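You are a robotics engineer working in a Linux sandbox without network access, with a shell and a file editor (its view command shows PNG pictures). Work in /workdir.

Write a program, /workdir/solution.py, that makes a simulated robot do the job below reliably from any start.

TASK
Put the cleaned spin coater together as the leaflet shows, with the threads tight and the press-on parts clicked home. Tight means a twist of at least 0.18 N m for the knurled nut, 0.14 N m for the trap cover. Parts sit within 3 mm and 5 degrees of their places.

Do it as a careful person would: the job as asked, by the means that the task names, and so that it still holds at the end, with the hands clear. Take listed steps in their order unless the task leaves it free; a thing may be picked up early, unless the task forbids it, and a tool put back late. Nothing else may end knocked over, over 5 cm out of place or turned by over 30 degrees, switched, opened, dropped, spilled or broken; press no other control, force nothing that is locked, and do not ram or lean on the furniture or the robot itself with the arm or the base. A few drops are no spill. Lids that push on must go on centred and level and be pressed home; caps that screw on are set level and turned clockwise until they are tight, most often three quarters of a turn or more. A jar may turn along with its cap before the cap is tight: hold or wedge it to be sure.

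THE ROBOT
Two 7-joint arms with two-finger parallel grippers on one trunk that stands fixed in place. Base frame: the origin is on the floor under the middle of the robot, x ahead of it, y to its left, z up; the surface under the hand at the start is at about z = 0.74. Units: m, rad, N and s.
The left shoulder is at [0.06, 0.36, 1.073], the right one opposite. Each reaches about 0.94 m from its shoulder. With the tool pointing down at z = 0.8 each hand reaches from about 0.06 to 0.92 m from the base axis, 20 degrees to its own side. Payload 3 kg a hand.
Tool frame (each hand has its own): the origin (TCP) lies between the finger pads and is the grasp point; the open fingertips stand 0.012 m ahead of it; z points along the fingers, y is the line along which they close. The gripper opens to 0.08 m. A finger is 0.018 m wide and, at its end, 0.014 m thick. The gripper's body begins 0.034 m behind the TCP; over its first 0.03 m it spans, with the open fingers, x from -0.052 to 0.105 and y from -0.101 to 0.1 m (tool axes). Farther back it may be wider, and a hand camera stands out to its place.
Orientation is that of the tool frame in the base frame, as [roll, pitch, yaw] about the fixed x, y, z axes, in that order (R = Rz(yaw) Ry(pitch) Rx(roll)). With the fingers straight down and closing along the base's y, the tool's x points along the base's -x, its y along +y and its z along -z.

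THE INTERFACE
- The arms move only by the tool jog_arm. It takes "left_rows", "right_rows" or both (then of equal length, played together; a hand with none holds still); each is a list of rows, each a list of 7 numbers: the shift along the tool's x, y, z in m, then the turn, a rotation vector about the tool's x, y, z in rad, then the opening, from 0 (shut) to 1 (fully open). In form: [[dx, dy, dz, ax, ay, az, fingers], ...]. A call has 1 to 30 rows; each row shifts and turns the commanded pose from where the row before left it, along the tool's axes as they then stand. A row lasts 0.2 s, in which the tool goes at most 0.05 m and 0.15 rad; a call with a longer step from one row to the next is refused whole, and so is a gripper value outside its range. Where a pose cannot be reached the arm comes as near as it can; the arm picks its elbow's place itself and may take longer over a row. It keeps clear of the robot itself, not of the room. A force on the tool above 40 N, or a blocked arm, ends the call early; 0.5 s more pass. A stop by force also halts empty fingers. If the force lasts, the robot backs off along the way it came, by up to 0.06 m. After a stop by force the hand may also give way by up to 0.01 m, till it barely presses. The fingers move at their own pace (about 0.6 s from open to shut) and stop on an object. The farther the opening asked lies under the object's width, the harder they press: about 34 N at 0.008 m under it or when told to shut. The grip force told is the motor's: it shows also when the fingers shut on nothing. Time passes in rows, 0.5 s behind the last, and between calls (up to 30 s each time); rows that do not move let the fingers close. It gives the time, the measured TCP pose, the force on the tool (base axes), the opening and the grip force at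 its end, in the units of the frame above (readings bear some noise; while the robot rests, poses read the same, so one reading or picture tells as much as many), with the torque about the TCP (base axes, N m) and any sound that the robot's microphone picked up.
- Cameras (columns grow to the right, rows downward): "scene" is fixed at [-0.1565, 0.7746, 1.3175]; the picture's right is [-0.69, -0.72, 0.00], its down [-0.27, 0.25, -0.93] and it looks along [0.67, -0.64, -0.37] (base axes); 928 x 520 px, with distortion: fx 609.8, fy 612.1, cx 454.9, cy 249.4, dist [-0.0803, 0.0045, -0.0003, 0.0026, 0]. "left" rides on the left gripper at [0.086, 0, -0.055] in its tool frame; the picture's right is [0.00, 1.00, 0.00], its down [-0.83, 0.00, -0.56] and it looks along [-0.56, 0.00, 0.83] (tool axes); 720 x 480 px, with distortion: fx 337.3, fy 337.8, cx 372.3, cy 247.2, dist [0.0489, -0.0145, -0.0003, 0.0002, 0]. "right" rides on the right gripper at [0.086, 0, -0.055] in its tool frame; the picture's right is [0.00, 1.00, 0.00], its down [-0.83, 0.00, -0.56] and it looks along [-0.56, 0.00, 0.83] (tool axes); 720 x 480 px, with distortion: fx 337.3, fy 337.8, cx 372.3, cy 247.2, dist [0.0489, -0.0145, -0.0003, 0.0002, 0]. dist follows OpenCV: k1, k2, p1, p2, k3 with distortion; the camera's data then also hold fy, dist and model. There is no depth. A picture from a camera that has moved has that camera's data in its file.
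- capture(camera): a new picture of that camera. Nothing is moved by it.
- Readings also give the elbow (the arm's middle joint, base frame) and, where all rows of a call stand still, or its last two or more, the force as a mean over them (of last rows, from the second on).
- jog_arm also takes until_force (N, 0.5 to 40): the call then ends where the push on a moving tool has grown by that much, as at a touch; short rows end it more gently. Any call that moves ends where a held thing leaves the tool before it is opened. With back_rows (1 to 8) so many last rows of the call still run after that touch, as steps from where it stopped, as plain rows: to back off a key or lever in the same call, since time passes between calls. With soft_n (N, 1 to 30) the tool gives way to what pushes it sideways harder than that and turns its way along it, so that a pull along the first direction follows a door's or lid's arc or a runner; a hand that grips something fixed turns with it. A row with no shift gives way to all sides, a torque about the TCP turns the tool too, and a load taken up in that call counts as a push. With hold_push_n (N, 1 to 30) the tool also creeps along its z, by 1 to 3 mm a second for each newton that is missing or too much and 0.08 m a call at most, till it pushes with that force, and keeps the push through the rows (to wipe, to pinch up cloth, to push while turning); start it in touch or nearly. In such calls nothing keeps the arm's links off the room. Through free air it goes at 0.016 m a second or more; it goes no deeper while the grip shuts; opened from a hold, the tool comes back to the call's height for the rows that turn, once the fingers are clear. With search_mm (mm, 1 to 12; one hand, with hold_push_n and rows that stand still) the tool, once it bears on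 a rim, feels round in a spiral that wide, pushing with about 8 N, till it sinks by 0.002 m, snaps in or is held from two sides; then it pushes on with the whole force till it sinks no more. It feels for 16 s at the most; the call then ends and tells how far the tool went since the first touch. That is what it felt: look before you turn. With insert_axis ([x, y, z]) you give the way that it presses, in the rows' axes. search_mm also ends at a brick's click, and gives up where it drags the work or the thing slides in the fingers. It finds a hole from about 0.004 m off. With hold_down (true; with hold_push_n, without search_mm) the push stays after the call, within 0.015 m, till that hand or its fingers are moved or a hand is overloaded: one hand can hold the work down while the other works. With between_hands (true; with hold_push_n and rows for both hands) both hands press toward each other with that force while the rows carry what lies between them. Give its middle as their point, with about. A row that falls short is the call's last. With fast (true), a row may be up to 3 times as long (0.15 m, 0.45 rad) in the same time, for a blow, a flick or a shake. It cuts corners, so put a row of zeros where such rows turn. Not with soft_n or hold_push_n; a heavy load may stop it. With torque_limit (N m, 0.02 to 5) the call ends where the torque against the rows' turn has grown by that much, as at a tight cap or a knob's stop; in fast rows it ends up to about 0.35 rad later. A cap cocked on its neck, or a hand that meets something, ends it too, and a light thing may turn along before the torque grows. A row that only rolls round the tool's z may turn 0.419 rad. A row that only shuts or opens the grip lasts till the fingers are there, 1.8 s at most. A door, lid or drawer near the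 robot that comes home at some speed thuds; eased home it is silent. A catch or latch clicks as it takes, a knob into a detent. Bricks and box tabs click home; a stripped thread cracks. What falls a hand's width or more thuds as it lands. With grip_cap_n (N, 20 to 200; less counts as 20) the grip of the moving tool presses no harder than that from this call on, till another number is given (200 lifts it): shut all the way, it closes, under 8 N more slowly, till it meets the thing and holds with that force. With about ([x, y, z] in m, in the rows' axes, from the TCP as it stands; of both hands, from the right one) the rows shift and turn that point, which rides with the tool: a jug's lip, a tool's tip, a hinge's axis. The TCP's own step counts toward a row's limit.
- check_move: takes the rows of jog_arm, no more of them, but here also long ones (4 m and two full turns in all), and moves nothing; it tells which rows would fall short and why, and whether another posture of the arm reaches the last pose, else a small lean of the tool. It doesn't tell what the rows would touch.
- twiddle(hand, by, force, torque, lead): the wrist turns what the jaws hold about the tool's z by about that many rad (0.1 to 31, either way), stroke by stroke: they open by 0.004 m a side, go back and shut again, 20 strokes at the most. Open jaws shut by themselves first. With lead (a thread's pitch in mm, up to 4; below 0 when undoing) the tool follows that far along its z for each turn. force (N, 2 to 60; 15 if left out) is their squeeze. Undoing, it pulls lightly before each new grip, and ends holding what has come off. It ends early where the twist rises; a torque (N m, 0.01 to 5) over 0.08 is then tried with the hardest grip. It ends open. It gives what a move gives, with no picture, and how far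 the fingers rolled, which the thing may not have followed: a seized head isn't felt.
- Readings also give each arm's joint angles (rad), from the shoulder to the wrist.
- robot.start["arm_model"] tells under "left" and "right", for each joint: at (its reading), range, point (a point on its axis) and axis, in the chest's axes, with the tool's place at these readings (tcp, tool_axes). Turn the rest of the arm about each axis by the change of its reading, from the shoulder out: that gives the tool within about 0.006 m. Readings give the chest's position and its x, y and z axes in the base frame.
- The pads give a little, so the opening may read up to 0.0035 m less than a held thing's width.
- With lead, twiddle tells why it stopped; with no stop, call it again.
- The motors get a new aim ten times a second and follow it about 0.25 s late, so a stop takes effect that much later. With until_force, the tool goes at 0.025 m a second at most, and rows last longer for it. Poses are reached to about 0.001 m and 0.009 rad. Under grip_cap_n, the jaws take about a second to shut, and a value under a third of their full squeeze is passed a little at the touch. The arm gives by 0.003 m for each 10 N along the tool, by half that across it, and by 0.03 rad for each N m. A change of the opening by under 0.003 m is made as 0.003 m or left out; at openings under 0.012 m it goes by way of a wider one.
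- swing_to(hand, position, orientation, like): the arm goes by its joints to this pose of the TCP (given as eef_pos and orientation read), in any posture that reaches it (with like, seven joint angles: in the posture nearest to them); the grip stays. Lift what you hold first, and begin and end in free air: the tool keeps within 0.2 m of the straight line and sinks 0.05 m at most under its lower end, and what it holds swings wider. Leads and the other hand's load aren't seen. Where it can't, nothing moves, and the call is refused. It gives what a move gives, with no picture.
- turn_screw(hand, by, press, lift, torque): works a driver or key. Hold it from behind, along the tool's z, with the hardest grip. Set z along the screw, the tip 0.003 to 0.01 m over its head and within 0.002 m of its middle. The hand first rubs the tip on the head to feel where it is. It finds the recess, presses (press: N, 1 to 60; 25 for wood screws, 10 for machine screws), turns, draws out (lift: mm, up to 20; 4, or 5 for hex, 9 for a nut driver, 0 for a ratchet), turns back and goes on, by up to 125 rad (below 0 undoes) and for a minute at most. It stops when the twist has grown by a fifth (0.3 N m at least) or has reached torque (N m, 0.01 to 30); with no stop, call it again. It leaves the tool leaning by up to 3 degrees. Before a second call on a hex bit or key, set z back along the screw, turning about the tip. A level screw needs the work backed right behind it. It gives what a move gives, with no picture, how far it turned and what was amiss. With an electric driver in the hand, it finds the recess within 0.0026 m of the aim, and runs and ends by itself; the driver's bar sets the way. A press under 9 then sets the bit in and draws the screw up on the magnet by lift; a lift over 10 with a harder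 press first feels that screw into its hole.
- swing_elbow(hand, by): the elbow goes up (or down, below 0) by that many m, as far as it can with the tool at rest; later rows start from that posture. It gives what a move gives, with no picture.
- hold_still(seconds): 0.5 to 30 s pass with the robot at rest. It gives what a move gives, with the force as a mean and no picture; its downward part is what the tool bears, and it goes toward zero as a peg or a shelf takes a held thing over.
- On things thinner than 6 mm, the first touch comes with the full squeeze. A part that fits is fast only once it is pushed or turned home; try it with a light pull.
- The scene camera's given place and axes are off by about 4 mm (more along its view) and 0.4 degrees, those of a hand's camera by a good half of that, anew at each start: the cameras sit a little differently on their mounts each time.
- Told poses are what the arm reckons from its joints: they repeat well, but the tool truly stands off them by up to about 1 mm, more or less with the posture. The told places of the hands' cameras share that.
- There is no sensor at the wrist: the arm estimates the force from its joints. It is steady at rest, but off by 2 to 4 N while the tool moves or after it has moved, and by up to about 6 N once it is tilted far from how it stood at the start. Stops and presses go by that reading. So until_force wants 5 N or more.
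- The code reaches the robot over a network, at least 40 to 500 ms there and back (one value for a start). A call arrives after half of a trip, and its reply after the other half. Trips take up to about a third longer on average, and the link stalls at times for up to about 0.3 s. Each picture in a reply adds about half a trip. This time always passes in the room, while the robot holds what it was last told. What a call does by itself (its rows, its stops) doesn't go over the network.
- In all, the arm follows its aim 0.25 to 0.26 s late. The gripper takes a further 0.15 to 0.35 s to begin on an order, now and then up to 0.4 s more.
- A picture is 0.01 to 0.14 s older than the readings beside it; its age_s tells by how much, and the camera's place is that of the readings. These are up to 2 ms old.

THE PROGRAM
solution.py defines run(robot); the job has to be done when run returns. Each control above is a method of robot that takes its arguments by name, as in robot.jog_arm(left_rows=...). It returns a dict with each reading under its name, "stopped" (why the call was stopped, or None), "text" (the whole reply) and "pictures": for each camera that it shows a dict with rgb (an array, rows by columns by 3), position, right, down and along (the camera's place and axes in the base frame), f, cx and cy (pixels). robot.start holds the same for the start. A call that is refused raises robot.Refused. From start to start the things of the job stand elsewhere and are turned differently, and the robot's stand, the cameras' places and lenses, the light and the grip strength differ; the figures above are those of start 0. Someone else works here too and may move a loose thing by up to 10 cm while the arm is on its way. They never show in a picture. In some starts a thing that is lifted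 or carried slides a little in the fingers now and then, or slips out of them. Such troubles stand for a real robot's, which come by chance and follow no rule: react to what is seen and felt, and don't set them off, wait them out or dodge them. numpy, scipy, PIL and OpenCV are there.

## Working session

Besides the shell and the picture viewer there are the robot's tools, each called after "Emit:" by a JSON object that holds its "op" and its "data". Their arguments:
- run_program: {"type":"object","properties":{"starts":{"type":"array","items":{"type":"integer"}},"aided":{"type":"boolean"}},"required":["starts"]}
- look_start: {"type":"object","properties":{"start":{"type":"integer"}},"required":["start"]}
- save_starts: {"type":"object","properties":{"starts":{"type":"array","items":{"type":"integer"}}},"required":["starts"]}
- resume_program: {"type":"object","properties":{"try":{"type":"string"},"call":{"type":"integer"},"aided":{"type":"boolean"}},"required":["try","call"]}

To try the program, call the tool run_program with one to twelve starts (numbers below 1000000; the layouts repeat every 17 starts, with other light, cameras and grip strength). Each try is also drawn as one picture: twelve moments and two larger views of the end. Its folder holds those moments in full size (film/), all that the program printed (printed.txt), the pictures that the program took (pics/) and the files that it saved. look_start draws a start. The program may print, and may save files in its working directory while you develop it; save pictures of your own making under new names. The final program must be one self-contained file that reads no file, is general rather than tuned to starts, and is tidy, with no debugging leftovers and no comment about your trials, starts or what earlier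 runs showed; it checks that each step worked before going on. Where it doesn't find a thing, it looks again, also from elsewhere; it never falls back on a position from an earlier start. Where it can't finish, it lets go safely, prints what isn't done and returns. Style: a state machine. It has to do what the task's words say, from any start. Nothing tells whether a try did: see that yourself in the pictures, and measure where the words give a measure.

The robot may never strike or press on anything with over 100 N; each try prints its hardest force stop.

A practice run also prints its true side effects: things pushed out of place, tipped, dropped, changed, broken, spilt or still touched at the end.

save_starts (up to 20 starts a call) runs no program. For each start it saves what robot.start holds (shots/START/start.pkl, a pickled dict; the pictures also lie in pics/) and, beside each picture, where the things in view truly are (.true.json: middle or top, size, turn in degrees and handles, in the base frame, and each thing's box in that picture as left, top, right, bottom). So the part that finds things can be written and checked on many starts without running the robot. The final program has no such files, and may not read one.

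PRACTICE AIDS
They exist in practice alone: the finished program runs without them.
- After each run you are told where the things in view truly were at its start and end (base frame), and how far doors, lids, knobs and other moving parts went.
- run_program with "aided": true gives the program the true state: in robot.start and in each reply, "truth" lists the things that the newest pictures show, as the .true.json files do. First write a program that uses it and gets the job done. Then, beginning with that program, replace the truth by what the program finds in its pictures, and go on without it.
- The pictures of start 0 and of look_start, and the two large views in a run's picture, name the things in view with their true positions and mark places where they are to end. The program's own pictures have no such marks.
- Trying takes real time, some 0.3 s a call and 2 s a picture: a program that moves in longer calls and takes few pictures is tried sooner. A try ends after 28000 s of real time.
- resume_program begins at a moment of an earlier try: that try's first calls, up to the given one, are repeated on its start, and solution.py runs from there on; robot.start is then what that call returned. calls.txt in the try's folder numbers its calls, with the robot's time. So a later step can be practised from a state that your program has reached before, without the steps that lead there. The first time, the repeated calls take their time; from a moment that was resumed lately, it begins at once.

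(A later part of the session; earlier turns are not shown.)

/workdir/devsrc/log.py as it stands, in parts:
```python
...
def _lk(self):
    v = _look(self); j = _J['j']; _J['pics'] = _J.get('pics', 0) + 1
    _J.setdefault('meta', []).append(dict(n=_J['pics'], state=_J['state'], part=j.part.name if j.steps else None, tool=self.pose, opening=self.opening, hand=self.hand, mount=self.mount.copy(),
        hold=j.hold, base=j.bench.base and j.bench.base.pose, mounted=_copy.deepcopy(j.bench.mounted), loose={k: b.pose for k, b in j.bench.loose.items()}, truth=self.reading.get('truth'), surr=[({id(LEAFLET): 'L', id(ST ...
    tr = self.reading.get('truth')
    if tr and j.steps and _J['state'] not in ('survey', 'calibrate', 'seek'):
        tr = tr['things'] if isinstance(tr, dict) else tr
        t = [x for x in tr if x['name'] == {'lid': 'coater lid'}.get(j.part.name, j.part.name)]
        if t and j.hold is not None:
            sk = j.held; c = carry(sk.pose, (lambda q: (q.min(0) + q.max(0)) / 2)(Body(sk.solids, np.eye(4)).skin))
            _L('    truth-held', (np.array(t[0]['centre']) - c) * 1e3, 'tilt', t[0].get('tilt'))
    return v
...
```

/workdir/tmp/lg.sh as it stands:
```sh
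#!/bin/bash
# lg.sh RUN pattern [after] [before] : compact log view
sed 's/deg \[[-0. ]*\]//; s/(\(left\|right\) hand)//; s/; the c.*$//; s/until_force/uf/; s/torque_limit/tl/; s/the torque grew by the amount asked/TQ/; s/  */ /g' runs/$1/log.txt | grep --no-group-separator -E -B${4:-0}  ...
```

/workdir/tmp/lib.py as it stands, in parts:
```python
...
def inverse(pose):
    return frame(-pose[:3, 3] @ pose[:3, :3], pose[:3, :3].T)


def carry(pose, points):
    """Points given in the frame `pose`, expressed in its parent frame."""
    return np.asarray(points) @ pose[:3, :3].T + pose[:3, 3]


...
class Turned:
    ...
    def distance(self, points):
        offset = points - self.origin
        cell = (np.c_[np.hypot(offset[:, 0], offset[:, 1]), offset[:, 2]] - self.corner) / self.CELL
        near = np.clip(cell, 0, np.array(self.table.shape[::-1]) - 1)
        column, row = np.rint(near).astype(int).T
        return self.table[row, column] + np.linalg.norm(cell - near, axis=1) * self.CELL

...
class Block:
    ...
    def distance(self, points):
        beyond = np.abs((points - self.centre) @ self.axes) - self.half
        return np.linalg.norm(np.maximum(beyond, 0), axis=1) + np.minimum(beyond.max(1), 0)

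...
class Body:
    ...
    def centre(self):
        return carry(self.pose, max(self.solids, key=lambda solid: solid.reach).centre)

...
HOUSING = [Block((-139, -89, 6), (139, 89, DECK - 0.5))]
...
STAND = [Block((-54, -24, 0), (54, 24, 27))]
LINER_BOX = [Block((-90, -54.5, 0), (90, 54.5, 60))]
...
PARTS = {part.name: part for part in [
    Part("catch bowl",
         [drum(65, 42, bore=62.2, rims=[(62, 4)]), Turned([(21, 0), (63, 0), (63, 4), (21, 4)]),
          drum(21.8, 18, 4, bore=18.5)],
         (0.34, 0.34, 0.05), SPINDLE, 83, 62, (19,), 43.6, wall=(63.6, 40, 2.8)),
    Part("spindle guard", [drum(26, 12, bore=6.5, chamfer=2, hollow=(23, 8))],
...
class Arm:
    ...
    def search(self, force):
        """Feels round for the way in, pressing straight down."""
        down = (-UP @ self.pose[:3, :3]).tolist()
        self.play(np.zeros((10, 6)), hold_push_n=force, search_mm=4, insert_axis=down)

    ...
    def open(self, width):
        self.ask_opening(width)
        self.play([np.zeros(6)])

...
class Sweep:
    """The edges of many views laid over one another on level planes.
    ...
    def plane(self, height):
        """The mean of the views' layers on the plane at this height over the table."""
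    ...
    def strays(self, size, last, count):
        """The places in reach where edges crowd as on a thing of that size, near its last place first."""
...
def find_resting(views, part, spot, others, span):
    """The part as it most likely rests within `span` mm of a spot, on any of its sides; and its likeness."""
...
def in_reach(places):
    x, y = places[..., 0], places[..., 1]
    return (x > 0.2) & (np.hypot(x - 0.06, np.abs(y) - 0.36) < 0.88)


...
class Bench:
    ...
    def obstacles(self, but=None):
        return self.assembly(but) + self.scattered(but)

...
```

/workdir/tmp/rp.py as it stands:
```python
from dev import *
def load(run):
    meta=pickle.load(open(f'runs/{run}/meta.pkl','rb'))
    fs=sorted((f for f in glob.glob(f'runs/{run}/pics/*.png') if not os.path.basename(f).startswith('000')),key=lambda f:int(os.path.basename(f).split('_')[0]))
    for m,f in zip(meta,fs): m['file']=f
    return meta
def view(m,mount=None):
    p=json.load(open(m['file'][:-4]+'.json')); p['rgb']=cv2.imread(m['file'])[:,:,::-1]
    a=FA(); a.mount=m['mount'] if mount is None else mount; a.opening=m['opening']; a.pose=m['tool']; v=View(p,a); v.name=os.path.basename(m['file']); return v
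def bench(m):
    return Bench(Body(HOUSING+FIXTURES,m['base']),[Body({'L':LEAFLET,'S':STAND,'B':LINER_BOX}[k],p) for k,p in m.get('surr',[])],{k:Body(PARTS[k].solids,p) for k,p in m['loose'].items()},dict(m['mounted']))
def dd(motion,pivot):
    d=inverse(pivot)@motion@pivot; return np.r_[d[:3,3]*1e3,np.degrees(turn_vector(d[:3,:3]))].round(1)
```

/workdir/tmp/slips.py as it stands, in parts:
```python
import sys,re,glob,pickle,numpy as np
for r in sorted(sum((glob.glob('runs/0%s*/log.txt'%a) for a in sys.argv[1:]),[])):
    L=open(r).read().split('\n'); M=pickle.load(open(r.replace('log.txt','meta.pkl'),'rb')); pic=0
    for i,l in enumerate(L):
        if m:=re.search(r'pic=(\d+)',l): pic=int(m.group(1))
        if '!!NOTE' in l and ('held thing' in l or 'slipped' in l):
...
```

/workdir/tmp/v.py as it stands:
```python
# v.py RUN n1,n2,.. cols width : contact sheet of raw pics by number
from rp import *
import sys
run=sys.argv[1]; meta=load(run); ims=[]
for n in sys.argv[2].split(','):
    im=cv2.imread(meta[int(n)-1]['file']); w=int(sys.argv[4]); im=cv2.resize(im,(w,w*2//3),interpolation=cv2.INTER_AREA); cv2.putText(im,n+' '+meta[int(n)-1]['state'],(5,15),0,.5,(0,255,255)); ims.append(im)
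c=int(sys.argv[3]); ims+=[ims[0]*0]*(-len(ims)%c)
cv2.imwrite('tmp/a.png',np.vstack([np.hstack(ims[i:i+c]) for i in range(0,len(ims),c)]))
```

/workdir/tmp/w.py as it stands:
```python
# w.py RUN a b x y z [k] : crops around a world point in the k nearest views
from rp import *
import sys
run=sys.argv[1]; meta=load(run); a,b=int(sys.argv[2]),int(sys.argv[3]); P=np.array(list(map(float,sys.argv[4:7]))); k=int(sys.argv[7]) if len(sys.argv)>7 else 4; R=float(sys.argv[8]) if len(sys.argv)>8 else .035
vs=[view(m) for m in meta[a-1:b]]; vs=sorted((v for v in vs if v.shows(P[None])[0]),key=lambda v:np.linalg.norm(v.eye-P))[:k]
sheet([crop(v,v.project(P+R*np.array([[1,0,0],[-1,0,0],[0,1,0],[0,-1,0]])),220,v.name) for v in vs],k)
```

```bash
cd /workdir && cat > tmp/drops.py <<'E'
from rp import *
import sys,re
for r in sorted(glob.glob('runs/0%s*/log.txt'%sys.argv[1])):
    L=open(r).read().split('\n'); M=pickle.load(open(r.replace('log.txt','meta.pkl'),'rb')); pic=0; out=[]
    for i,l in enumerate(L):
        if m:=re.search(r'pic=(\d+)',l): pic=int(m.group(1))
        if m:=re.match(r'\s*DROP (.*?) \[(.*)\] foot (\S+)',l):
            name=m.group(1); P=np.array(m.group(2).split(),float)/1e3; t=None
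            for x in M[pic:pic+19]:
                tr=x['truth'] or []; tr=tr['things'] if isinstance(tr,dict) else tr
                t=next((y for y in tr if y['name']=={'lid':'coater lid'}.get(name,name)),t)
            nxt=next((j for j in range(i+1,len(L)) if 'SKIP' in L[j] or L[j].startswith('INSPECT '+name) and 'mounted '+name in ''.join(L[j:j+12]) or L[j].startswith('SCREW')),len(L)-1)
            notes=sum('!!NOTE' in x for x in L[i:nxt])-1; hand='H'*sum(x.startswith('TAKE') for x in L[i:nxt])+'S'*sum(x.startswith('SHOVE') for x in L[i:nxt])
            s='unseen' if not t else 'd%3.0f z%3.0f t%3.0f wall%4.0f'%(np.linalg.norm(np.array(t['centre'][:2])-P[:2])*1e3,(t['centre'][2]-T)*1e3,t.get('tilt',0),HOUSING[0].distance(carry(inverse(M[pic]['base']),np.array([[*t['centre'][:2],.77]])))[0]*1e3)
            out.append('%s p%d h%s %s %s%s%s'%(name.split()[-1]+name[0]*('chuck' in name),pic,m.group(3),s,hand,' n%d'%notes if notes else '',' FAIL' if 'SKIP' in L[nxt] else ''))
    print(r.split('/')[1]); print('  '+'\n  '.join(re.sub(' +',' ',o) for o in out))
E
python tmp/drops.py 25
```

```text
025_start1
  bowl p31 h247 d 85 z 21 t 0 wall 82 
  chuckl p69 h212 d 65 z 74 t 0 wall -24 n3 FAIL
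  ring p212 h255 d 83 z 19 t 0 wall 136 
  jar p254 h149 d 80 z 20 t 90 wall 133 
  cap p291 h113 unseen HHH n2
  sleeve p382 h100 d 53 z 29 t 0 wall 311 
  filter p423 h171 d 45 z 12 t 67 wall 104 n1
025_start13
  guard p41 h120 d 95 z 6 t 0 wall 150 
  chuckl p73 h133 d 65 z 11 t 0 wall 45 
  ring p138 h114 d 90 z 19 t 0 wall 181 
  lid p175 h140 d107 z 13 t 0 wall 216 
  element p217 h192 d 25 z 12 t 0 wall 123 
  chuckm p263 h214 d 78 z 11 t 0 wall 30 
  sleeve p294 h136 d113 z 12 t 90 wall 241 
  arm p326 h82 d 75 z 8 t 0 wall 392 
025_start16
  bowl p36 h242 d 29 z 21 t 0 wall 105 
  lid p89 h243 d 76 z 13 t 0 wall 229 
  element p130 h213 d 69 z 12 t 0 wall 46 
  cap p162 h130 unseen 
  chucks p198 h184 d103 z 11 t180 wall 56 H
  chuckm p236 h211 d 24 z 11 t 0 wall 233 
  nut p279 h170 d 87 z 8 t 0 wall 230 
  head p321 h242 unseen n3 FAIL
025_start4
  bowl p36 h153 d 82 z 21 t 0 wall 74 
  lid p89 h100 d 70 z 13 t 0 wall 268 
  knob p120 h181 unseen 
  element p156 h180 d 26 z 75 t 0 wall -3 n3 FAIL
  cap p218 h129 unseen H n1
  chuckm p353 h217 d200 z 13 t 66 wall 78 H
  head p417 h219 unseen H n3 FAIL
025_start8
  chuckl p46 h157 d198 z 11 t180 wall 99 H
  ring p87 h177 d 77 z 19 t 0 wall 151 
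  lid p118 h98 d 86 z 13 t 0 wall 293 
  cover p169 h216 d144 z 21 t180 wall 124 H
  sleeve p215 h109 d 71 z 29 t 0 wall 358 
  nut p251 h198 d 86 z 8 t 0 wall 141 
  filter p282 h234 d101 z 15 t 90 wall 24 SSSSS n3 FAIL
025_start9
  ring p57 h213 d111 z 50 t125 wall 9 n3 FAIL
  jar p123 h119 d 64 z 25 t 0 wall 45 
  cap p157 h160 unseen 
  chucks p193 h176 d349 z 7 t 90 wall 30 n3 FAIL
  chuckm p260 h244 d 82 z 74 t180 wall -24 n3 FAIL
  arm p336 h225 d177 z 8 t 0 wall 30 SSS
  syringe p441 h271 d 23 z 11 t 90 wall 176 
```

```bash
cd /workdir && tmp/lg.sh 025_start1 '^FIND|missing|rest resist|^SEEK|NOTE' | head -24 | cut -c1-150; echo ...;  tmp/lg.sh 025_start1 'rest resist' | awk '{print $4,$5,$6,$7,$NF}' | sort | uniq -c | sort -k1nr | head -5; python tmp/w.py 025_start1 1 18 .335 -.172 .751 5 .06
```

```text
FIND catch bowl t=156 call=109 pic=28
 missing ['resist syringe'] 3 base [485.6 200.7 740. ] -13.6
SEEK catch bowl t=156 call=109 pic=28
 !!NOTE catch bowl bring practice drop
FIND catch bowl t=297 call=196 pic=49
 missing ['catch bowl', 'resist syringe'] 3 base [485.6 200.6 739.8] -13.7
SEEK catch bowl t=297 call=196 pic=49
SEEK catch bowl t=351 call=212 pic=54
 !!NOTE large chuck bring practice drop
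FIND large chuck t=556 call=353 pic=87
 missing ['large chuck', 'resist syringe'] 3 base [485.5 200.7 740. ] -13.6
SEEK large chuck t=556 call=353 pic=87
SEEK large chuck t=612 call=372 pic=92
SEEK large chuck t=638 call=385 pic=95
SEEK large chuck t=680 call=412 pic=100
SEEK large chuck t=716 call=433 pic=105
SEEK large chuck t=755 call=452 pic=109
SEEK large chuck t=800 call=477 pic=114
 !!NOTE large chuck approach it is not where it was seen
FIND large chuck t=911 call=554 pic=133
 missing ['large chuck', 'resist syringe'] 3 base [485.6 200.7 740. ] -13.7
SEEK large chuck t=911 call=554 pic=133
SEEK large chuck t=960 call=567 pic=136
SEEK large chuck t=994 call=589 pic=141
...
```

View /workdir/tmp/a.png

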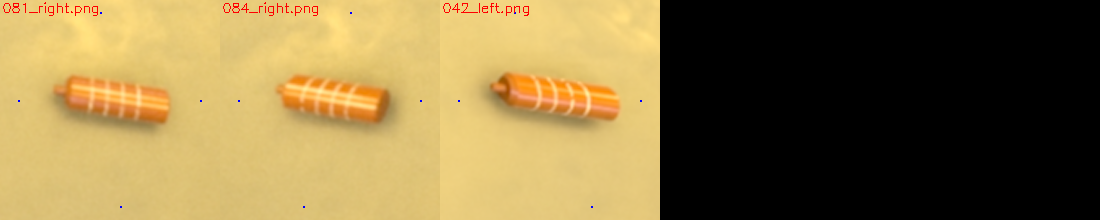

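```bash
cd /workdir && cat > tmp/g1.py <<'E'
from rp import *
M=load('025_start1'); mt={m['hand']:m['mount'] for m in M[:30]}; vs=[view(m,mt[m['hand']]) for m in M[:18]]; b=bench(M[29]); part=PARTS['resist syringe']
print([(x.solids is STAND,x.solids is LINER_BOX,x.centre) for x in b.surroundings]); print({k[:12]:v.centre[:2] for k,v in b.loose.items() if np.linalg.norm(v.centre[:2]-(.335,-.172))<.15})
sw=Sweep(vs,b.obstacles()); sp=sw.strays(part.size,None,12)
for s in sp: x,m=find_resting(vs,part,s,b.obstacles(),15); print(s,'%.2f'%m)
x,m=find_resting(vs,part,np.array([.335,-.172,T]),b.obstacles(),15); print(x.centre,m)
E
python tmp/g1.py
```

```text
[(False, False, array([0.91, 0.05, 0.88])), (True, False, array([ 0.76, -0.06,  0.75])), (False, True, array([0.95, 0.73, 0.77]))]
{'small chuck': array([ 0.44, -0.14])}
[ 0.92 -0.55  0.74] 0.07
[ 0.77 -0.81  0.74] -0.02
[ 0.58 -0.85  0.74] 0.06
[ 0.58 -0.8   0.74] 0.01
[ 0.54 -0.8   0.74] -0.04
[ 0.6  -0.76  0.74] -0.02
[ 0.51 -0.76  0.74] -0.01
[ 0.54 -0.85  0.74] 0.01
[ 0.69 -0.86  0.74] -0.06
[ 0.67 -0.83  0.74] -0.12
[ 0.34 -0.18  0.74] 0.39
[ 0.52 -0.9   0.74] -0.02
[ 0.34 -0.17  0.75] 0.38555748447668275
```

```bash
cd /workdir && cat > tmp/g2.py <<'E'
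from rp import *
ims=[]
for run in ('025_start1','023_start88','023_start92'):
    M=load(run); mt={m['hand']:m['mount'] for m in M[:30]}; vs=[view(m,mt[m['hand']]) for m in M[:18]]; k=next(i for i,m in enumerate(M) if m['loose']); b=bench(M[k]); b.loose.pop('resist syringe',0)
    sw=Sweep(vs,b.obstacles()); P=sw.plane(.01)
    places = sw.CORNER + sw.CELL * np.dstack(np.meshgrid(*map(np.arange, sw.SIZE))).astype(np.float32)
    for x in (P[...,2],np.linalg.norm(P[...,:2],axis=2)**2):
        x=cv2.GaussianBlur(x,(0,0),6)*(.4+.6*in_reach(places)); ims.append(cv2.resize((255*np.clip(x/np.percentile(x,99.9),0,1)).astype('u1'),None,None,.27,.27,cv2.INTER_AREA))
cv2.imwrite('tmp/a.png',np.hstack(ims))
E
python tmp/g2.py
```

```text
(no output)
```

View /workdir/tmp/a.png

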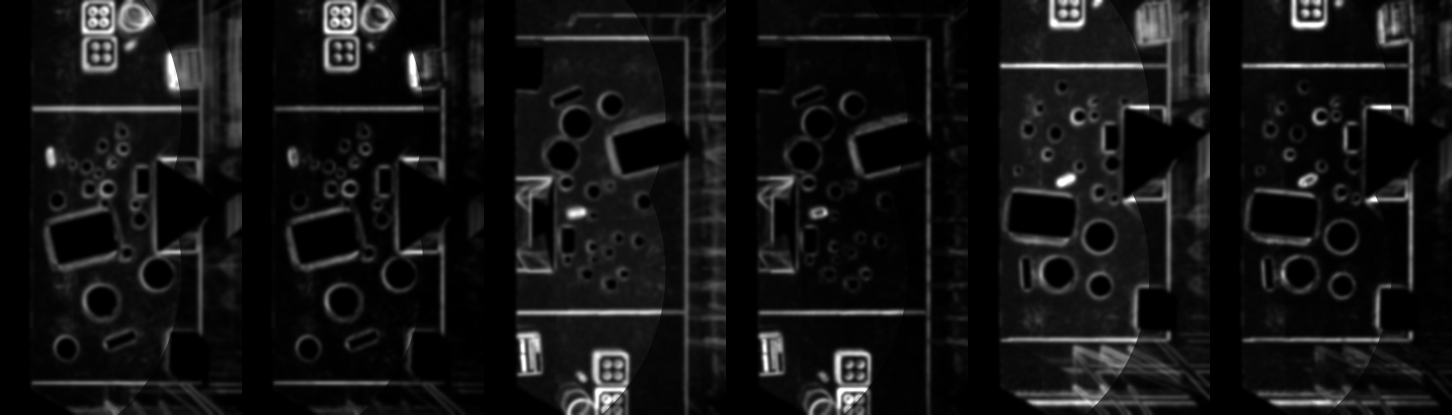

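```bash
cd /workdir && W=330 tmp/lg.sh 025_start9 'fell short' 0 4 | grep -v '^ fit' | head -12; W=330 tmp/lg.sh 025_start4 'fell short' 0 3| grep -v '^ fit'; W=330 tmp/lg.sh 025_start1 'fell short' 0 3| grep -v '^ fit'; for s in 4 1 13; do tmp/lg.sh 025_start$s "fingers' way" 0 5 | head -6 | cut -c1-140; done
```

```text
SEEK splash ring t=549 call=330 pic=75
 MOVE ERR 3.3 mm 9 mrad swing [ 0.1 0.6 0. 1.9 -0. 0.7 -2.7] 
 MOVE ERR 3.1 mm 11 mrad move [ 0.1 0.5 0. 1.9 -0. 0.7 -2.7] 
 MOVE ERR 12.0 mm 16 mrad move [ 0.1 0.5 -0. 1.9 0. 0.7 1.6] clock: 608.6 left_eef_pos: [0.6832, 0.2961, 0.8519] left_orientation: [3.126, -0.002, -1.647] left_ft_force: [-3.8, 2.5, 24.9] left_torque: [0.03, 0.88, 0.05] left_opening: 0.0799 left_gripper_force: 0.0 left_joint angles: [0.117, 0.539, -0.017, 1.908, 0.016, 0.712, 1.
 !!NOTE splash ring seek the arm fell short
 rss 357 cpu 417
 missing ['splash ring'] 3 base [578.3 143.6 740.1] -87.3
SEEK splash ring t=702 call=417 pic=97
 MOVE ERR 8.8 mm 22 mrad swing [-0. 0.5 0. 2. -0. 0.6 -2.7] clock: 738.0 left_eef_pos: [0.6769, 0.3374, 0.8473] left_orientation: [3.121, -0.007, 0.409] left_ft_force: [6.2, 0.2, 14.1] left_torque: [-0.43, -0.15, 0.42] left_opening: 0.0799 left_gripper_force: 0.0 left_joint angles: [-0.007, 0.515, 0.042, 1.974, -0.007, 0.637, -2
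 !!NOTE splash ring seek the arm fell short
 rss 357 cpu 586
 missing ['splash ring'] 3 base [578.1 143.7 740. ] -87.3
GRASP vent cap t=1823 call=1031 pic=242
 MOVE ERR 31.2 mm 25 mrad move [ 2.9 -1.7 -1.6 1.9 -1.7 1.6 -3. ] clock: 1824.3 left_eef_pos: [0.4419, -0.1076, 0.8143] left_orientation: [3.14, 0.0, -1.438] left_ft_force: [0.2, 0.4, 0.1] left_torque: [-0.13, 0.12, 0.01] left_opening: 0.0455 left_gripper_force: 0.0 left_joint angles: [2.859, -1.726, -1.592, 1.901, -1.723, 1.6, 
 !!NOTE vent cap grasp the arm fell short
 play {'uf': 8} 16 foot 159.6 off [0.1 0.3] F [ 1.4 -1. 4.4] Mz -0.06 op 28.5 row 16 : TOUCH; the 
RELEASE syringe filter t=3253 call=1938 pic=450
 MOVE ERR 12.8 mm 1 mrad move [ 1.3 0.5 -0.1 1.8 -1. 1. -1. ] clock: 3256.2 left_eef_pos: [0.3408, 0.5788, 1.0804] left_orientation: [-3.141, 0.0, 3.14] left_ft_force: [-0.4, 1.3, 0.4] left_torque: [-0.22, -0.09, 0.15] left_opening: 0.0798 left_gripper_force: 0.1 left_joint angles: [-0.66, -0.613, -0.002, 2.63, -0.002, 1.124, -0
 !!NOTE syringe filter release the arm fell short
 plan left tilt 0 room 7.0 trap cover final True q [ 0.5 1. -0. 1.1 0. 1. -0.4] cpu 1
APPROACH trap cover t=2130 call=1202 pic=275
 fit refit d [-0.5 0.8 0. ] sup 0.64 n 161
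GRASP trap cover t=2151 call=1214 pic=276
 play {'uf': 8.0} 6 F [-0.4 -0.5 -1.4] Mz -0.03 op 47.6 row 6 : TOUCH
 !!NOTE trap cover grasp something is in the fingers' way
 plan left tilt 0 room 7.0 splash ring final True q [ 0. 0.9 -0. 1.3 0. 1. -0.5] cpu 1
APPROACH splash ring t=1346 call=787 pic=185
 fit refit d [-0.2 -0. 0. ] sup 0.82 n 342
GRASP splash ring t=1354 call=792 pic=186
 play {'uf': 8.0} 6 F [-0.3 1.1 1.6] Mz 0.27 op 13.8 row 6 : TOUCH
 !!NOTE splash ring grasp something is in the fingers' way
 plan left tilt 0 room 7.0 splash ring final True q [ 0.4 0.8 -0. 1.5 0. 0.9 -0.3] cpu 1
APPROACH splash ring t=734 call=442 pic=106
 fit refit d [-0. 0.6 0. ] sup 0.81 n 341
GRASP splash ring t=748 call=452 pic=107
 play {'uf': 8.0} 7 F [-0.5 0.7 2.6] Mz 0.01 op 12.9 row 7 : TOUCH
 !!NOTE splash ring grasp something is in the fingers' way
```

```bash
cd /workdir && W=200 tmp/lg.sh 025_start4 'GRASP vent cap t=1823' 0 12 | grep -v '^ rest\|^ fit' | cut -c1-200; grep -h -A1 'RELEASE syringe filter t=3253' runs/025_start1/log.txt | tail -1 | cut -c400-; sed -n '1938,1941p' runs/025_start1/calls.txt; cat > tmp/g3.py <<'E'
from rp import *
for run,k in (('025_start4',276),('025_start1',186),('025_start13',107)):
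    M=load(run); m=M[k-1]; tr=m['truth']; tr=tr['things'] if isinstance(tr,dict) else tr
    P=m['loose'][m['part']]; print(m['part'],P[:3,3],m['tool'][:3,3],m['tool'][:3,0],[(t['name'],t['centre'],t.get('tilt')) for t in tr if np.linalg.norm(np.array(t['centre'][:2])-P[:2,3])<.13], [k for k in m['loose']])
E
python tmp/g3.py; python tmp/v.py 025_start4 276 1 600; cp tmp/a.png tmp/b.png;  python tmp/v.py 025_start1 186 1 600; python -c "
import cv2,numpy as np; cv2.imwrite('tmp/a.png',np.hstack([cv2.imread('tmp/b.png'),cv2.imread('tmp/a.png')]))"
```

```text
 rss 357 cpu 499
 missing ['vent cap'] 3 base [584.8 90.7 739.9] -89.8
SEEK vent cap t=1731 call=999 pic=236
SEEK vent cap t=1792 call=1020 pic=241
CHOOSE vent cap t=1792 call=1020 pic=241
 plan left tilt -0 room 7.0 vent cap final None q [ 0.4 0.6 0.5 2. -0.4 0.6 -3.4] cpu 3
APPROACH vent cap t=1792 call=1020 pic=241
 MOVE ERR 6.2 mm 2 mrad move [ 2.9 -1.7 -1.6 1.9 -1.7 1.6 -3. ] 
GRASP vent cap t=1823 call=1031 pic=242
37, 0.2187, 0.9559] right_orientation: [-3.142, -0.911, -0.229] right_f
1938 3253.3 s jog_arm
1939 3254.9 s jog_arm
1940 3256.2 s jog_arm
1941 3257.1 s jog_arm
trap cover [0.74 0.01 0.74] [0.74 0.01 0.84] [-0.65  0.76 -0.  ] [('bronze element', [0.67, -0.026, 0.815], 0)] ['dispense arm', 'trap cover', 'post sleeve', 'medium chuck', 'syringe head', 'small chuck', 'syringe filter', 'resist syringe', 'knurled nut']
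splash ring [0.83 0.37 0.74] [0.81 0.33 0.85] [-0.87  0.5  -0.  ] [('splash ring', [0.831, 0.368, 0.759], 0)] ['splash ring', 'dispense arm', 'lid', 'fragment adapter', 'trap cover', 'waste jar', 'vent cap', 'medium chuck', 'syringe filter', 'post sleeve', 'syringe head', 'knurled nut', 'speed knob', 'bronze element', 'small chuck', 'large chuck']
splash ring [0.76 0.14 0.74] [0.74 0.11 0.85] [-0.76  0.65 -0.  ] [('splash ring', [0.765, 0.14, 0.759], 0), ('syringe filter', [0.727, 0.07, 0.759], 130)] ['splash ring', 'dispense arm', 'lid', 'trap cover', 'medium chuck', 'vent cap', 'syringe filter', 'waste jar', 'syringe head', 'speed knob', 'post sleeve', 'bronze element', 'knurled nut', 'small chuck', 'resist syringe']
```

View /workdir/tmp/a.png

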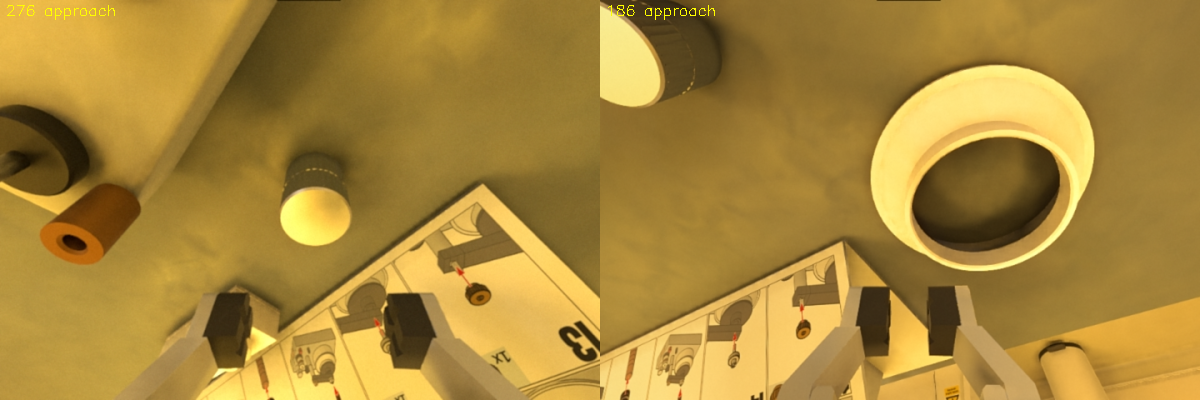

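```bash
cd /workdir && grep -A3 'GRASP vent cap t=1823' runs/025_start4/log.txt | grep -o 'MOVE.*' | cut -c1-60; sed -n '1018,1033p' runs/025_start4/calls.txt | tr '\n' ';'; echo; grep -n 'swing' runs/025_start*/log.txt runs/023*/log.txt | grep -v 'MOVE ERR' | grep -v 'off 0.[0-2]' | cut -c6-190 | sed 's/  */ /g; s/log.txt//' | head; cat > tmp/g4.py <<'E'
from rp import *
for run in sorted(glob.glob('runs/025*')):
    M=load(run[5:]); seen={}
    for m in M:
        tr=m['truth'] or []; tr=tr['things'] if isinstance(tr,dict) else tr
        for t in tr:
            o=seen.get(t['name'])
            if o and t['name']!=m['part'] and t['name']!='coater lid' and abs(t.get('tilt',0)-o[1])>20: print(run[5:],m['n'],m['state'],m['part'],'|',t['name'],o,'->',t['centre'],t.get('tilt'))
            seen[t['name']]=(t['centre'],t.get('tilt',0),m['n'])
E
python tmp/g4.py
```

```text
MOVE ERR 31.2 mm 25 mrad move [ 2.9 -1.7 -1.6  1.9 -1.7  1.6
1018 1791.1 s swing_to;1019 1792.4 s jog_arm;1020 1792.7 s capture;1021 1801.9 s swing_to;1022 1803.9 s swing_to;1023 1806.0 s swing_to;1024 1807.2 s jog_arm;1025 1808.2 s jog_arm;1026 1810.7 s jog_arm;1027 1812.9 s swing_to;1028 1815.2 s swing_to;1029 1817.5 s swing_to;1030 1822.7 s jog_arm;1031 1823.0 s capture;1032 1824.3 s jog_arm;1033 1825.3 s jog_arm;
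025_start1/:290: swing dt 4.8 dq 1.7 off 0.35 [ 0.4 -0.1 0.1 2.6 0. 0.7 1.2] [-0.5 0. -0.3 2.4 0. 0.7 -0.5] [-0.8 0. -0. 2.4 -0. 0.7 -0.4] 
023_start92/:198: swing dt 2.5 dq 2.6 off 1.43 [ 0.4 1. 0.1 0.9 -0.1 1.1 -3. ] [ 0.8 0.7 0. 1.4 -0.1 1. -1.8] [ 1.1 0.3 -0. 2. -0.1 1. -0.3] thud
023_start96/:341: swing dt 0.0 dq 3.0 off 3.04 [ 0.5 0.9 -0.1 1.2 -0.2 1. -1.8] [ 0.5 0.9 -0.1 1.2 -0.2 1. -1.8] [0.5 0.9 0.1 1.2 0.2 1.2 1.2] 
023_start96/:345: swing dt 0.0 dq 3.0 off 3.04 [ 0.5 0.9 -0.1 1.2 -0.2 1. -1.8] [ 0.5 0.9 -0.1 1.2 -0.2 1. -1.8] [0.5 0.9 0.1 1.2 0.2 1.2 1.2] 
023_start96/:349: swing dt 0.0 dq 3.0 off 3.04 [ 0.5 0.9 -0.1 1.2 -0.2 1. -1.8] [ 0.5 0.9 -0.1 1.2 -0.2 1. -1.8] [0.5 0.9 0.1 1.2 0.2 1.2 1.2] 
025_start1 373 inspect small chuck | large chuck ([0.505, 0.142, 0.814], 0, 372) -> [0.488, 0.152, 0.817] 43
025_start13 102 approach fragment adapter | syringe filter ([0.73, -0.012, 0.762], 0, 101) -> [0.727, 0.07, 0.759] 130
025_start13 139 survey splash ring | syringe filter ([0.728, 0.07, 0.759], 128, 138) -> [0.76, 0.075, 0.752] 67
```

```bash
cd /workdir && cat mk.sh mkdev.sh && wc -l src/*.py && cat src/a_geometry.py src/b_solids.py
```

```text
#!/bin/bash
cd /workdir; cat src/[a-z]_*.py > tmp/lib.py
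#!/bin/bash
cd /workdir; ./mk.sh; cat tmp/lib.py devsrc/log.py "$@" > solution.py; python3 -c "import ast;ast.parse(open('solution.py').read())"
    77 src/a_geometry.py
   166 src/b_solids.py
   140 src/c_catalogue.py
   272 src/d_arm.py
   238 src/e_vision.py
   258 src/f_finder.py
   569 src/g_planner.py
   538 src/h_job.py
  2258 total
import itertools
from collections import Counter
from dataclasses import dataclass, field, replace
from enum import Enum, auto

import cv2
import numpy as np
from scipy import fft
from scipy.spatial.transform import Rotation

MM = 1e-3
UP = np.array([0.0, 0.0, 1.0])


# --------------------------------------------------------------------------------------
# Frames
# --------------------------------------------------------------------------------------

def turn(vector):
    """Rotation matrix of a rotation vector."""
    return cv2.Rodrigues(np.asarray(vector, float))[0]


def turn_vector(matrix):
    return Rotation.from_matrix(matrix).as_rotvec()


def frame(position=(0, 0, 0), rotation=None):
    pose = np.eye(4)
    pose[:3, 3] = position
    if rotation is not None:
        pose[:3, :3] = rotation
    return pose


def upright(x, y, z, yaw=0.0):
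    return frame((x, y, z), turn(yaw * UP))


def shifted(pose, shift):
    return frame(pose[:3, 3] + shift, pose[:3, :3])


def inverse(pose):
    return frame(-pose[:3, 3] @ pose[:3, :3], pose[:3, :3].T)


def carry(pose, points):
    """Points given in the frame `pose`, expressed in its parent frame."""
    return np.asarray(points) @ pose[:3, :3].T + pose[:3, 3]


def unit(vectors):
    return vectors / np.maximum(np.linalg.norm(vectors, axis=-1, keepdims=True), 1e-12)


def wrap(angle):
    return (angle + np.pi) % (2 * np.pi) - np.pi


def heading(pose):
    return np.arctan2(pose[1, 0], pose[0, 0])


def roll_pitch_yaw(pose):
    yaw = heading(pose)
    rest = turn(-yaw * UP) @ pose[:3, :3]
    return [float(np.arctan2(-rest[1, 2], rest[1, 1])), float(np.arctan2(-rest[2, 0], rest[0, 0])), float(yaw)]


def angle_between(a, b):
    return np.arctan2(np.linalg.norm(np.cross(a, b)), np.dot(a, b))


def turn_onto(a, b):
    """The smallest rotation that takes direction a to direction b."""
    return turn(unit(np.cross(a, b)) * angle_between(a, b))


# --------------------------------------------------------------------------------------
# Solids. They are described in mm and answer in m.
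# --------------------------------------------------------------------------------------

def circle(radius, centre):
    """Points and tangents along a level circle."""
    angles = np.linspace(0, 2 * np.pi, int(np.clip(radius / MM * 4, 16, 96)), endpoint=False)
    ring = np.c_[np.cos(angles), np.sin(angles), np.zeros_like(angles)]
    return centre + radius * ring, np.cross(UP, ring)


def segment(start, end):
    """Points and tangents along a straight edge."""
    count = int(np.clip(np.linalg.norm(end - start) / (1.6 * MM), 2, 50))
    along = (np.arange(count)[:, None] + 0.5) / count
    return start + along * (end - start), np.tile(unit(end - start), (count, 1))


def joined(curves):
    return tuple(np.vstack([np.zeros((0, 3))] + [curve[i] for curve in curves]) for i in (0, 1))


class Turned:
    """A body of revolution about z.

    `section` lists the corners (radius, height) of its cut, counter-clockwise, `rims`
    the circles (radius, height) that show as edges, and `marks` those seen only from near.
    """

    CELL = 0.2 * MM
    MARGIN = 3 * MM
    NEAR = 0.22

    def __init__(self, section, rims=(), marks=(), at=(0, 0)):
        self.section = np.array(section, float) * MM
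        self.origin = np.array([*at, 0]) * MM
        self.rims, self.marks = (joined([circle(r * MM, self.origin + h * MM * UP) for r, h in circles])
                                 for circles in (rims, marks))
        self.skin = joined([circle(r, self.origin + h * UP) for r, h in self.section])[0][::3]
        (_, low), (radius, high) = self.section.min(0), self.section.max(0)
        self.centre = self.origin + (low + high) / 2 * UP
        self.reach = np.hypot(radius, (high - low) / 2)
        self.corner = np.array([0, low - self.MARGIN])
        size = (np.array([radius, high]) + self.MARGIN - self.corner) / self.CELL
        inside = np.zeros(size[::-1].astype(int) + 1, np.uint8)
        cv2.fillPoly(inside, [np.rint((self.section - self.corner) / self.CELL).astype(int)], 1)
        self.table = self.CELL * (cv2.distanceTransform(1 - inside, cv2.DIST_L2, 0)
                                  - cv2.distanceTransform(inside, cv2.DIST_L2, 0))

    def distance(self, points):
        offset = points - self.origin
        cell = (np.c_[np.hypot(offset[:, 0], offset[:, 1]), offset[:, 2]] - self.corner) / self.CELL
        near = np.clip(cell, 0, np.array(self.table.shape[::-1]) - 1)
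        column, row = np.rint(near).astype(int).T
        return self.table[row, column] + np.linalg.norm(cell - near, axis=1) * self.CELL

    def edges(self, eye):
        """The rims, and the outline of the outer walls as seen from `eye`."""
        curves = [self.rims] + [self.marks] * bool(np.linalg.norm(eye - self.centre) < self.NEAR)
        x, y, z = eye - self.origin
        for low, high in zip(self.section, np.roll(self.section, -1, 0)):
            spread, rise = high - low
            cosine = (low[0] * rise + spread * (z - low[1])) / max(rise * np.hypot(x, y), 1e-9)
            if rise > 3 * MM and abs(cosine) < 0.9:
                for angle in np.arctan2(y, x) + np.array([-1, 1]) * np.arccos(cosine):
                    ends = [(r * np.cos(angle), r * np.sin(angle), h) for r, h in (low, high)]
                    curves.append(segment(*(self.origin + ends)))
        return joined(curves)


class Block:
    """A box between two corners, with holes drawn on its top: (x, radius, is square)."""

    def __init__(self, low, high, holes=(), lean=0.0):
        low, high = np.array(low) * MM, np.array(high) * MM
        self.axes = turn((0, lean, 0))
        self.half = (high - low) / 2
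        self.centre = self.axes @ (low + high) / 2
        self.reach = np.linalg.norm(self.half)
        corners = np.array(list(itertools.product(*zip(low, high))))
        curves = [segment(a, b) for a, b in itertools.combinations(corners, 2)
                  if np.count_nonzero(a != b) == 1]
        for x, radius, square in holes:
            middle = np.array([x * MM, 0, high[2]])
            ends = middle + radius * MM * np.array([(1, 1, 0), (-1, 1, 0), (-1, -1, 0), (1, -1, 0)])
            curves += (list(map(segment, ends, np.roll(ends, 1, 0))) if square
                       else [circle(radius * MM, middle)])
        self.rims = tuple(part @ self.axes.T for part in joined(curves))
        self.skin = self.rims[0][::3]

    def distance(self, points):
        beyond = np.abs((points - self.centre) @ self.axes) - self.half
        return np.linalg.norm(np.maximum(beyond, 0), axis=1) + np.minimum(beyond.max(1), 0)

    def edges(self, eye):
        return self.rims


@dataclass
class Body:
    """Some solids at a pose."""

    solids: list
    pose: np.ndarray

    @property
    def centre(self):
        return carry(self.pose, max(self.solids, key=lambda solid: solid.reach).centre)

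    @property
    def skin(self):
        """Points on its edges, to stand for it in tests of room."""
        return carry(self.pose, np.vstack([solid.skin for solid in self.solids]))

    @property
    def ground(self):
        """The point under its middle, level with its lowest one."""
        skin = self.skin
        return np.r_[(skin.min(0) + skin.max(0))[:2] / 2, skin[:, 2].min()]

    def moved(self, motion):
        return Body(self.solids, motion @ self.pose)

    def edges(self, eye):
        """Points and tangents along its edges, hidden ones included."""
        points, tangents = joined([solid.edges(carry(inverse(self.pose), eye)) for solid in self.solids])
        return carry(self.pose, points), tangents @ self.pose[:3, :3].T

    def hides(self, points, eye):
        """For each point, whether the body stands between it and the eye."""
        points, eye = carry(inverse(self.pose), points), carry(inverse(self.pose), eye)
        rays, lengths = unit(eye - points), np.linalg.norm(eye - points, axis=1)
        hidden = np.zeros(len(points), bool)
        for solid in self.solids:
            nearest = ((solid.centre - points) * rays).sum(1)
            chord = solid.reach ** 2 + nearest ** 2 - ((solid.centre - points) ** 2).sum(1)
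            chord = np.sqrt(np.maximum(chord, 0))
            travelled = np.maximum(nearest - chord, 0.8 * MM)
            limit = np.minimum(nearest + chord, lengths)
            for step in range(30):
                live = np.flatnonzero((travelled < limit) & ~hidden)
                if not live.size:
                    break
                gap = solid.distance(points[live] + rays[live] * travelled[live, None])
                hidden[live] = gap < -0.3 * MM
                travelled[live] += np.maximum(gap, (0.6 + 0.1 * step) * MM)
        return hidden


def standing(body):
    """The body, turned as it is, on the level z = 0 and with its middle over the origin."""
    return body.moved(frame(-body.ground))


def clearance(points, bodies, enough=0.03):
    """The least distance from the points to the bodies, counted up to `enough`."""
    least = enough
    for body in bodies:
        local = carry(inverse(body.pose), points)
        for solid in body.solids:
            near = ((local - solid.centre) ** 2).sum(1) < (solid.reach + enough) ** 2
            if near.any():
                least = min(least, solid.distance(local[near]).min())
    return least
```

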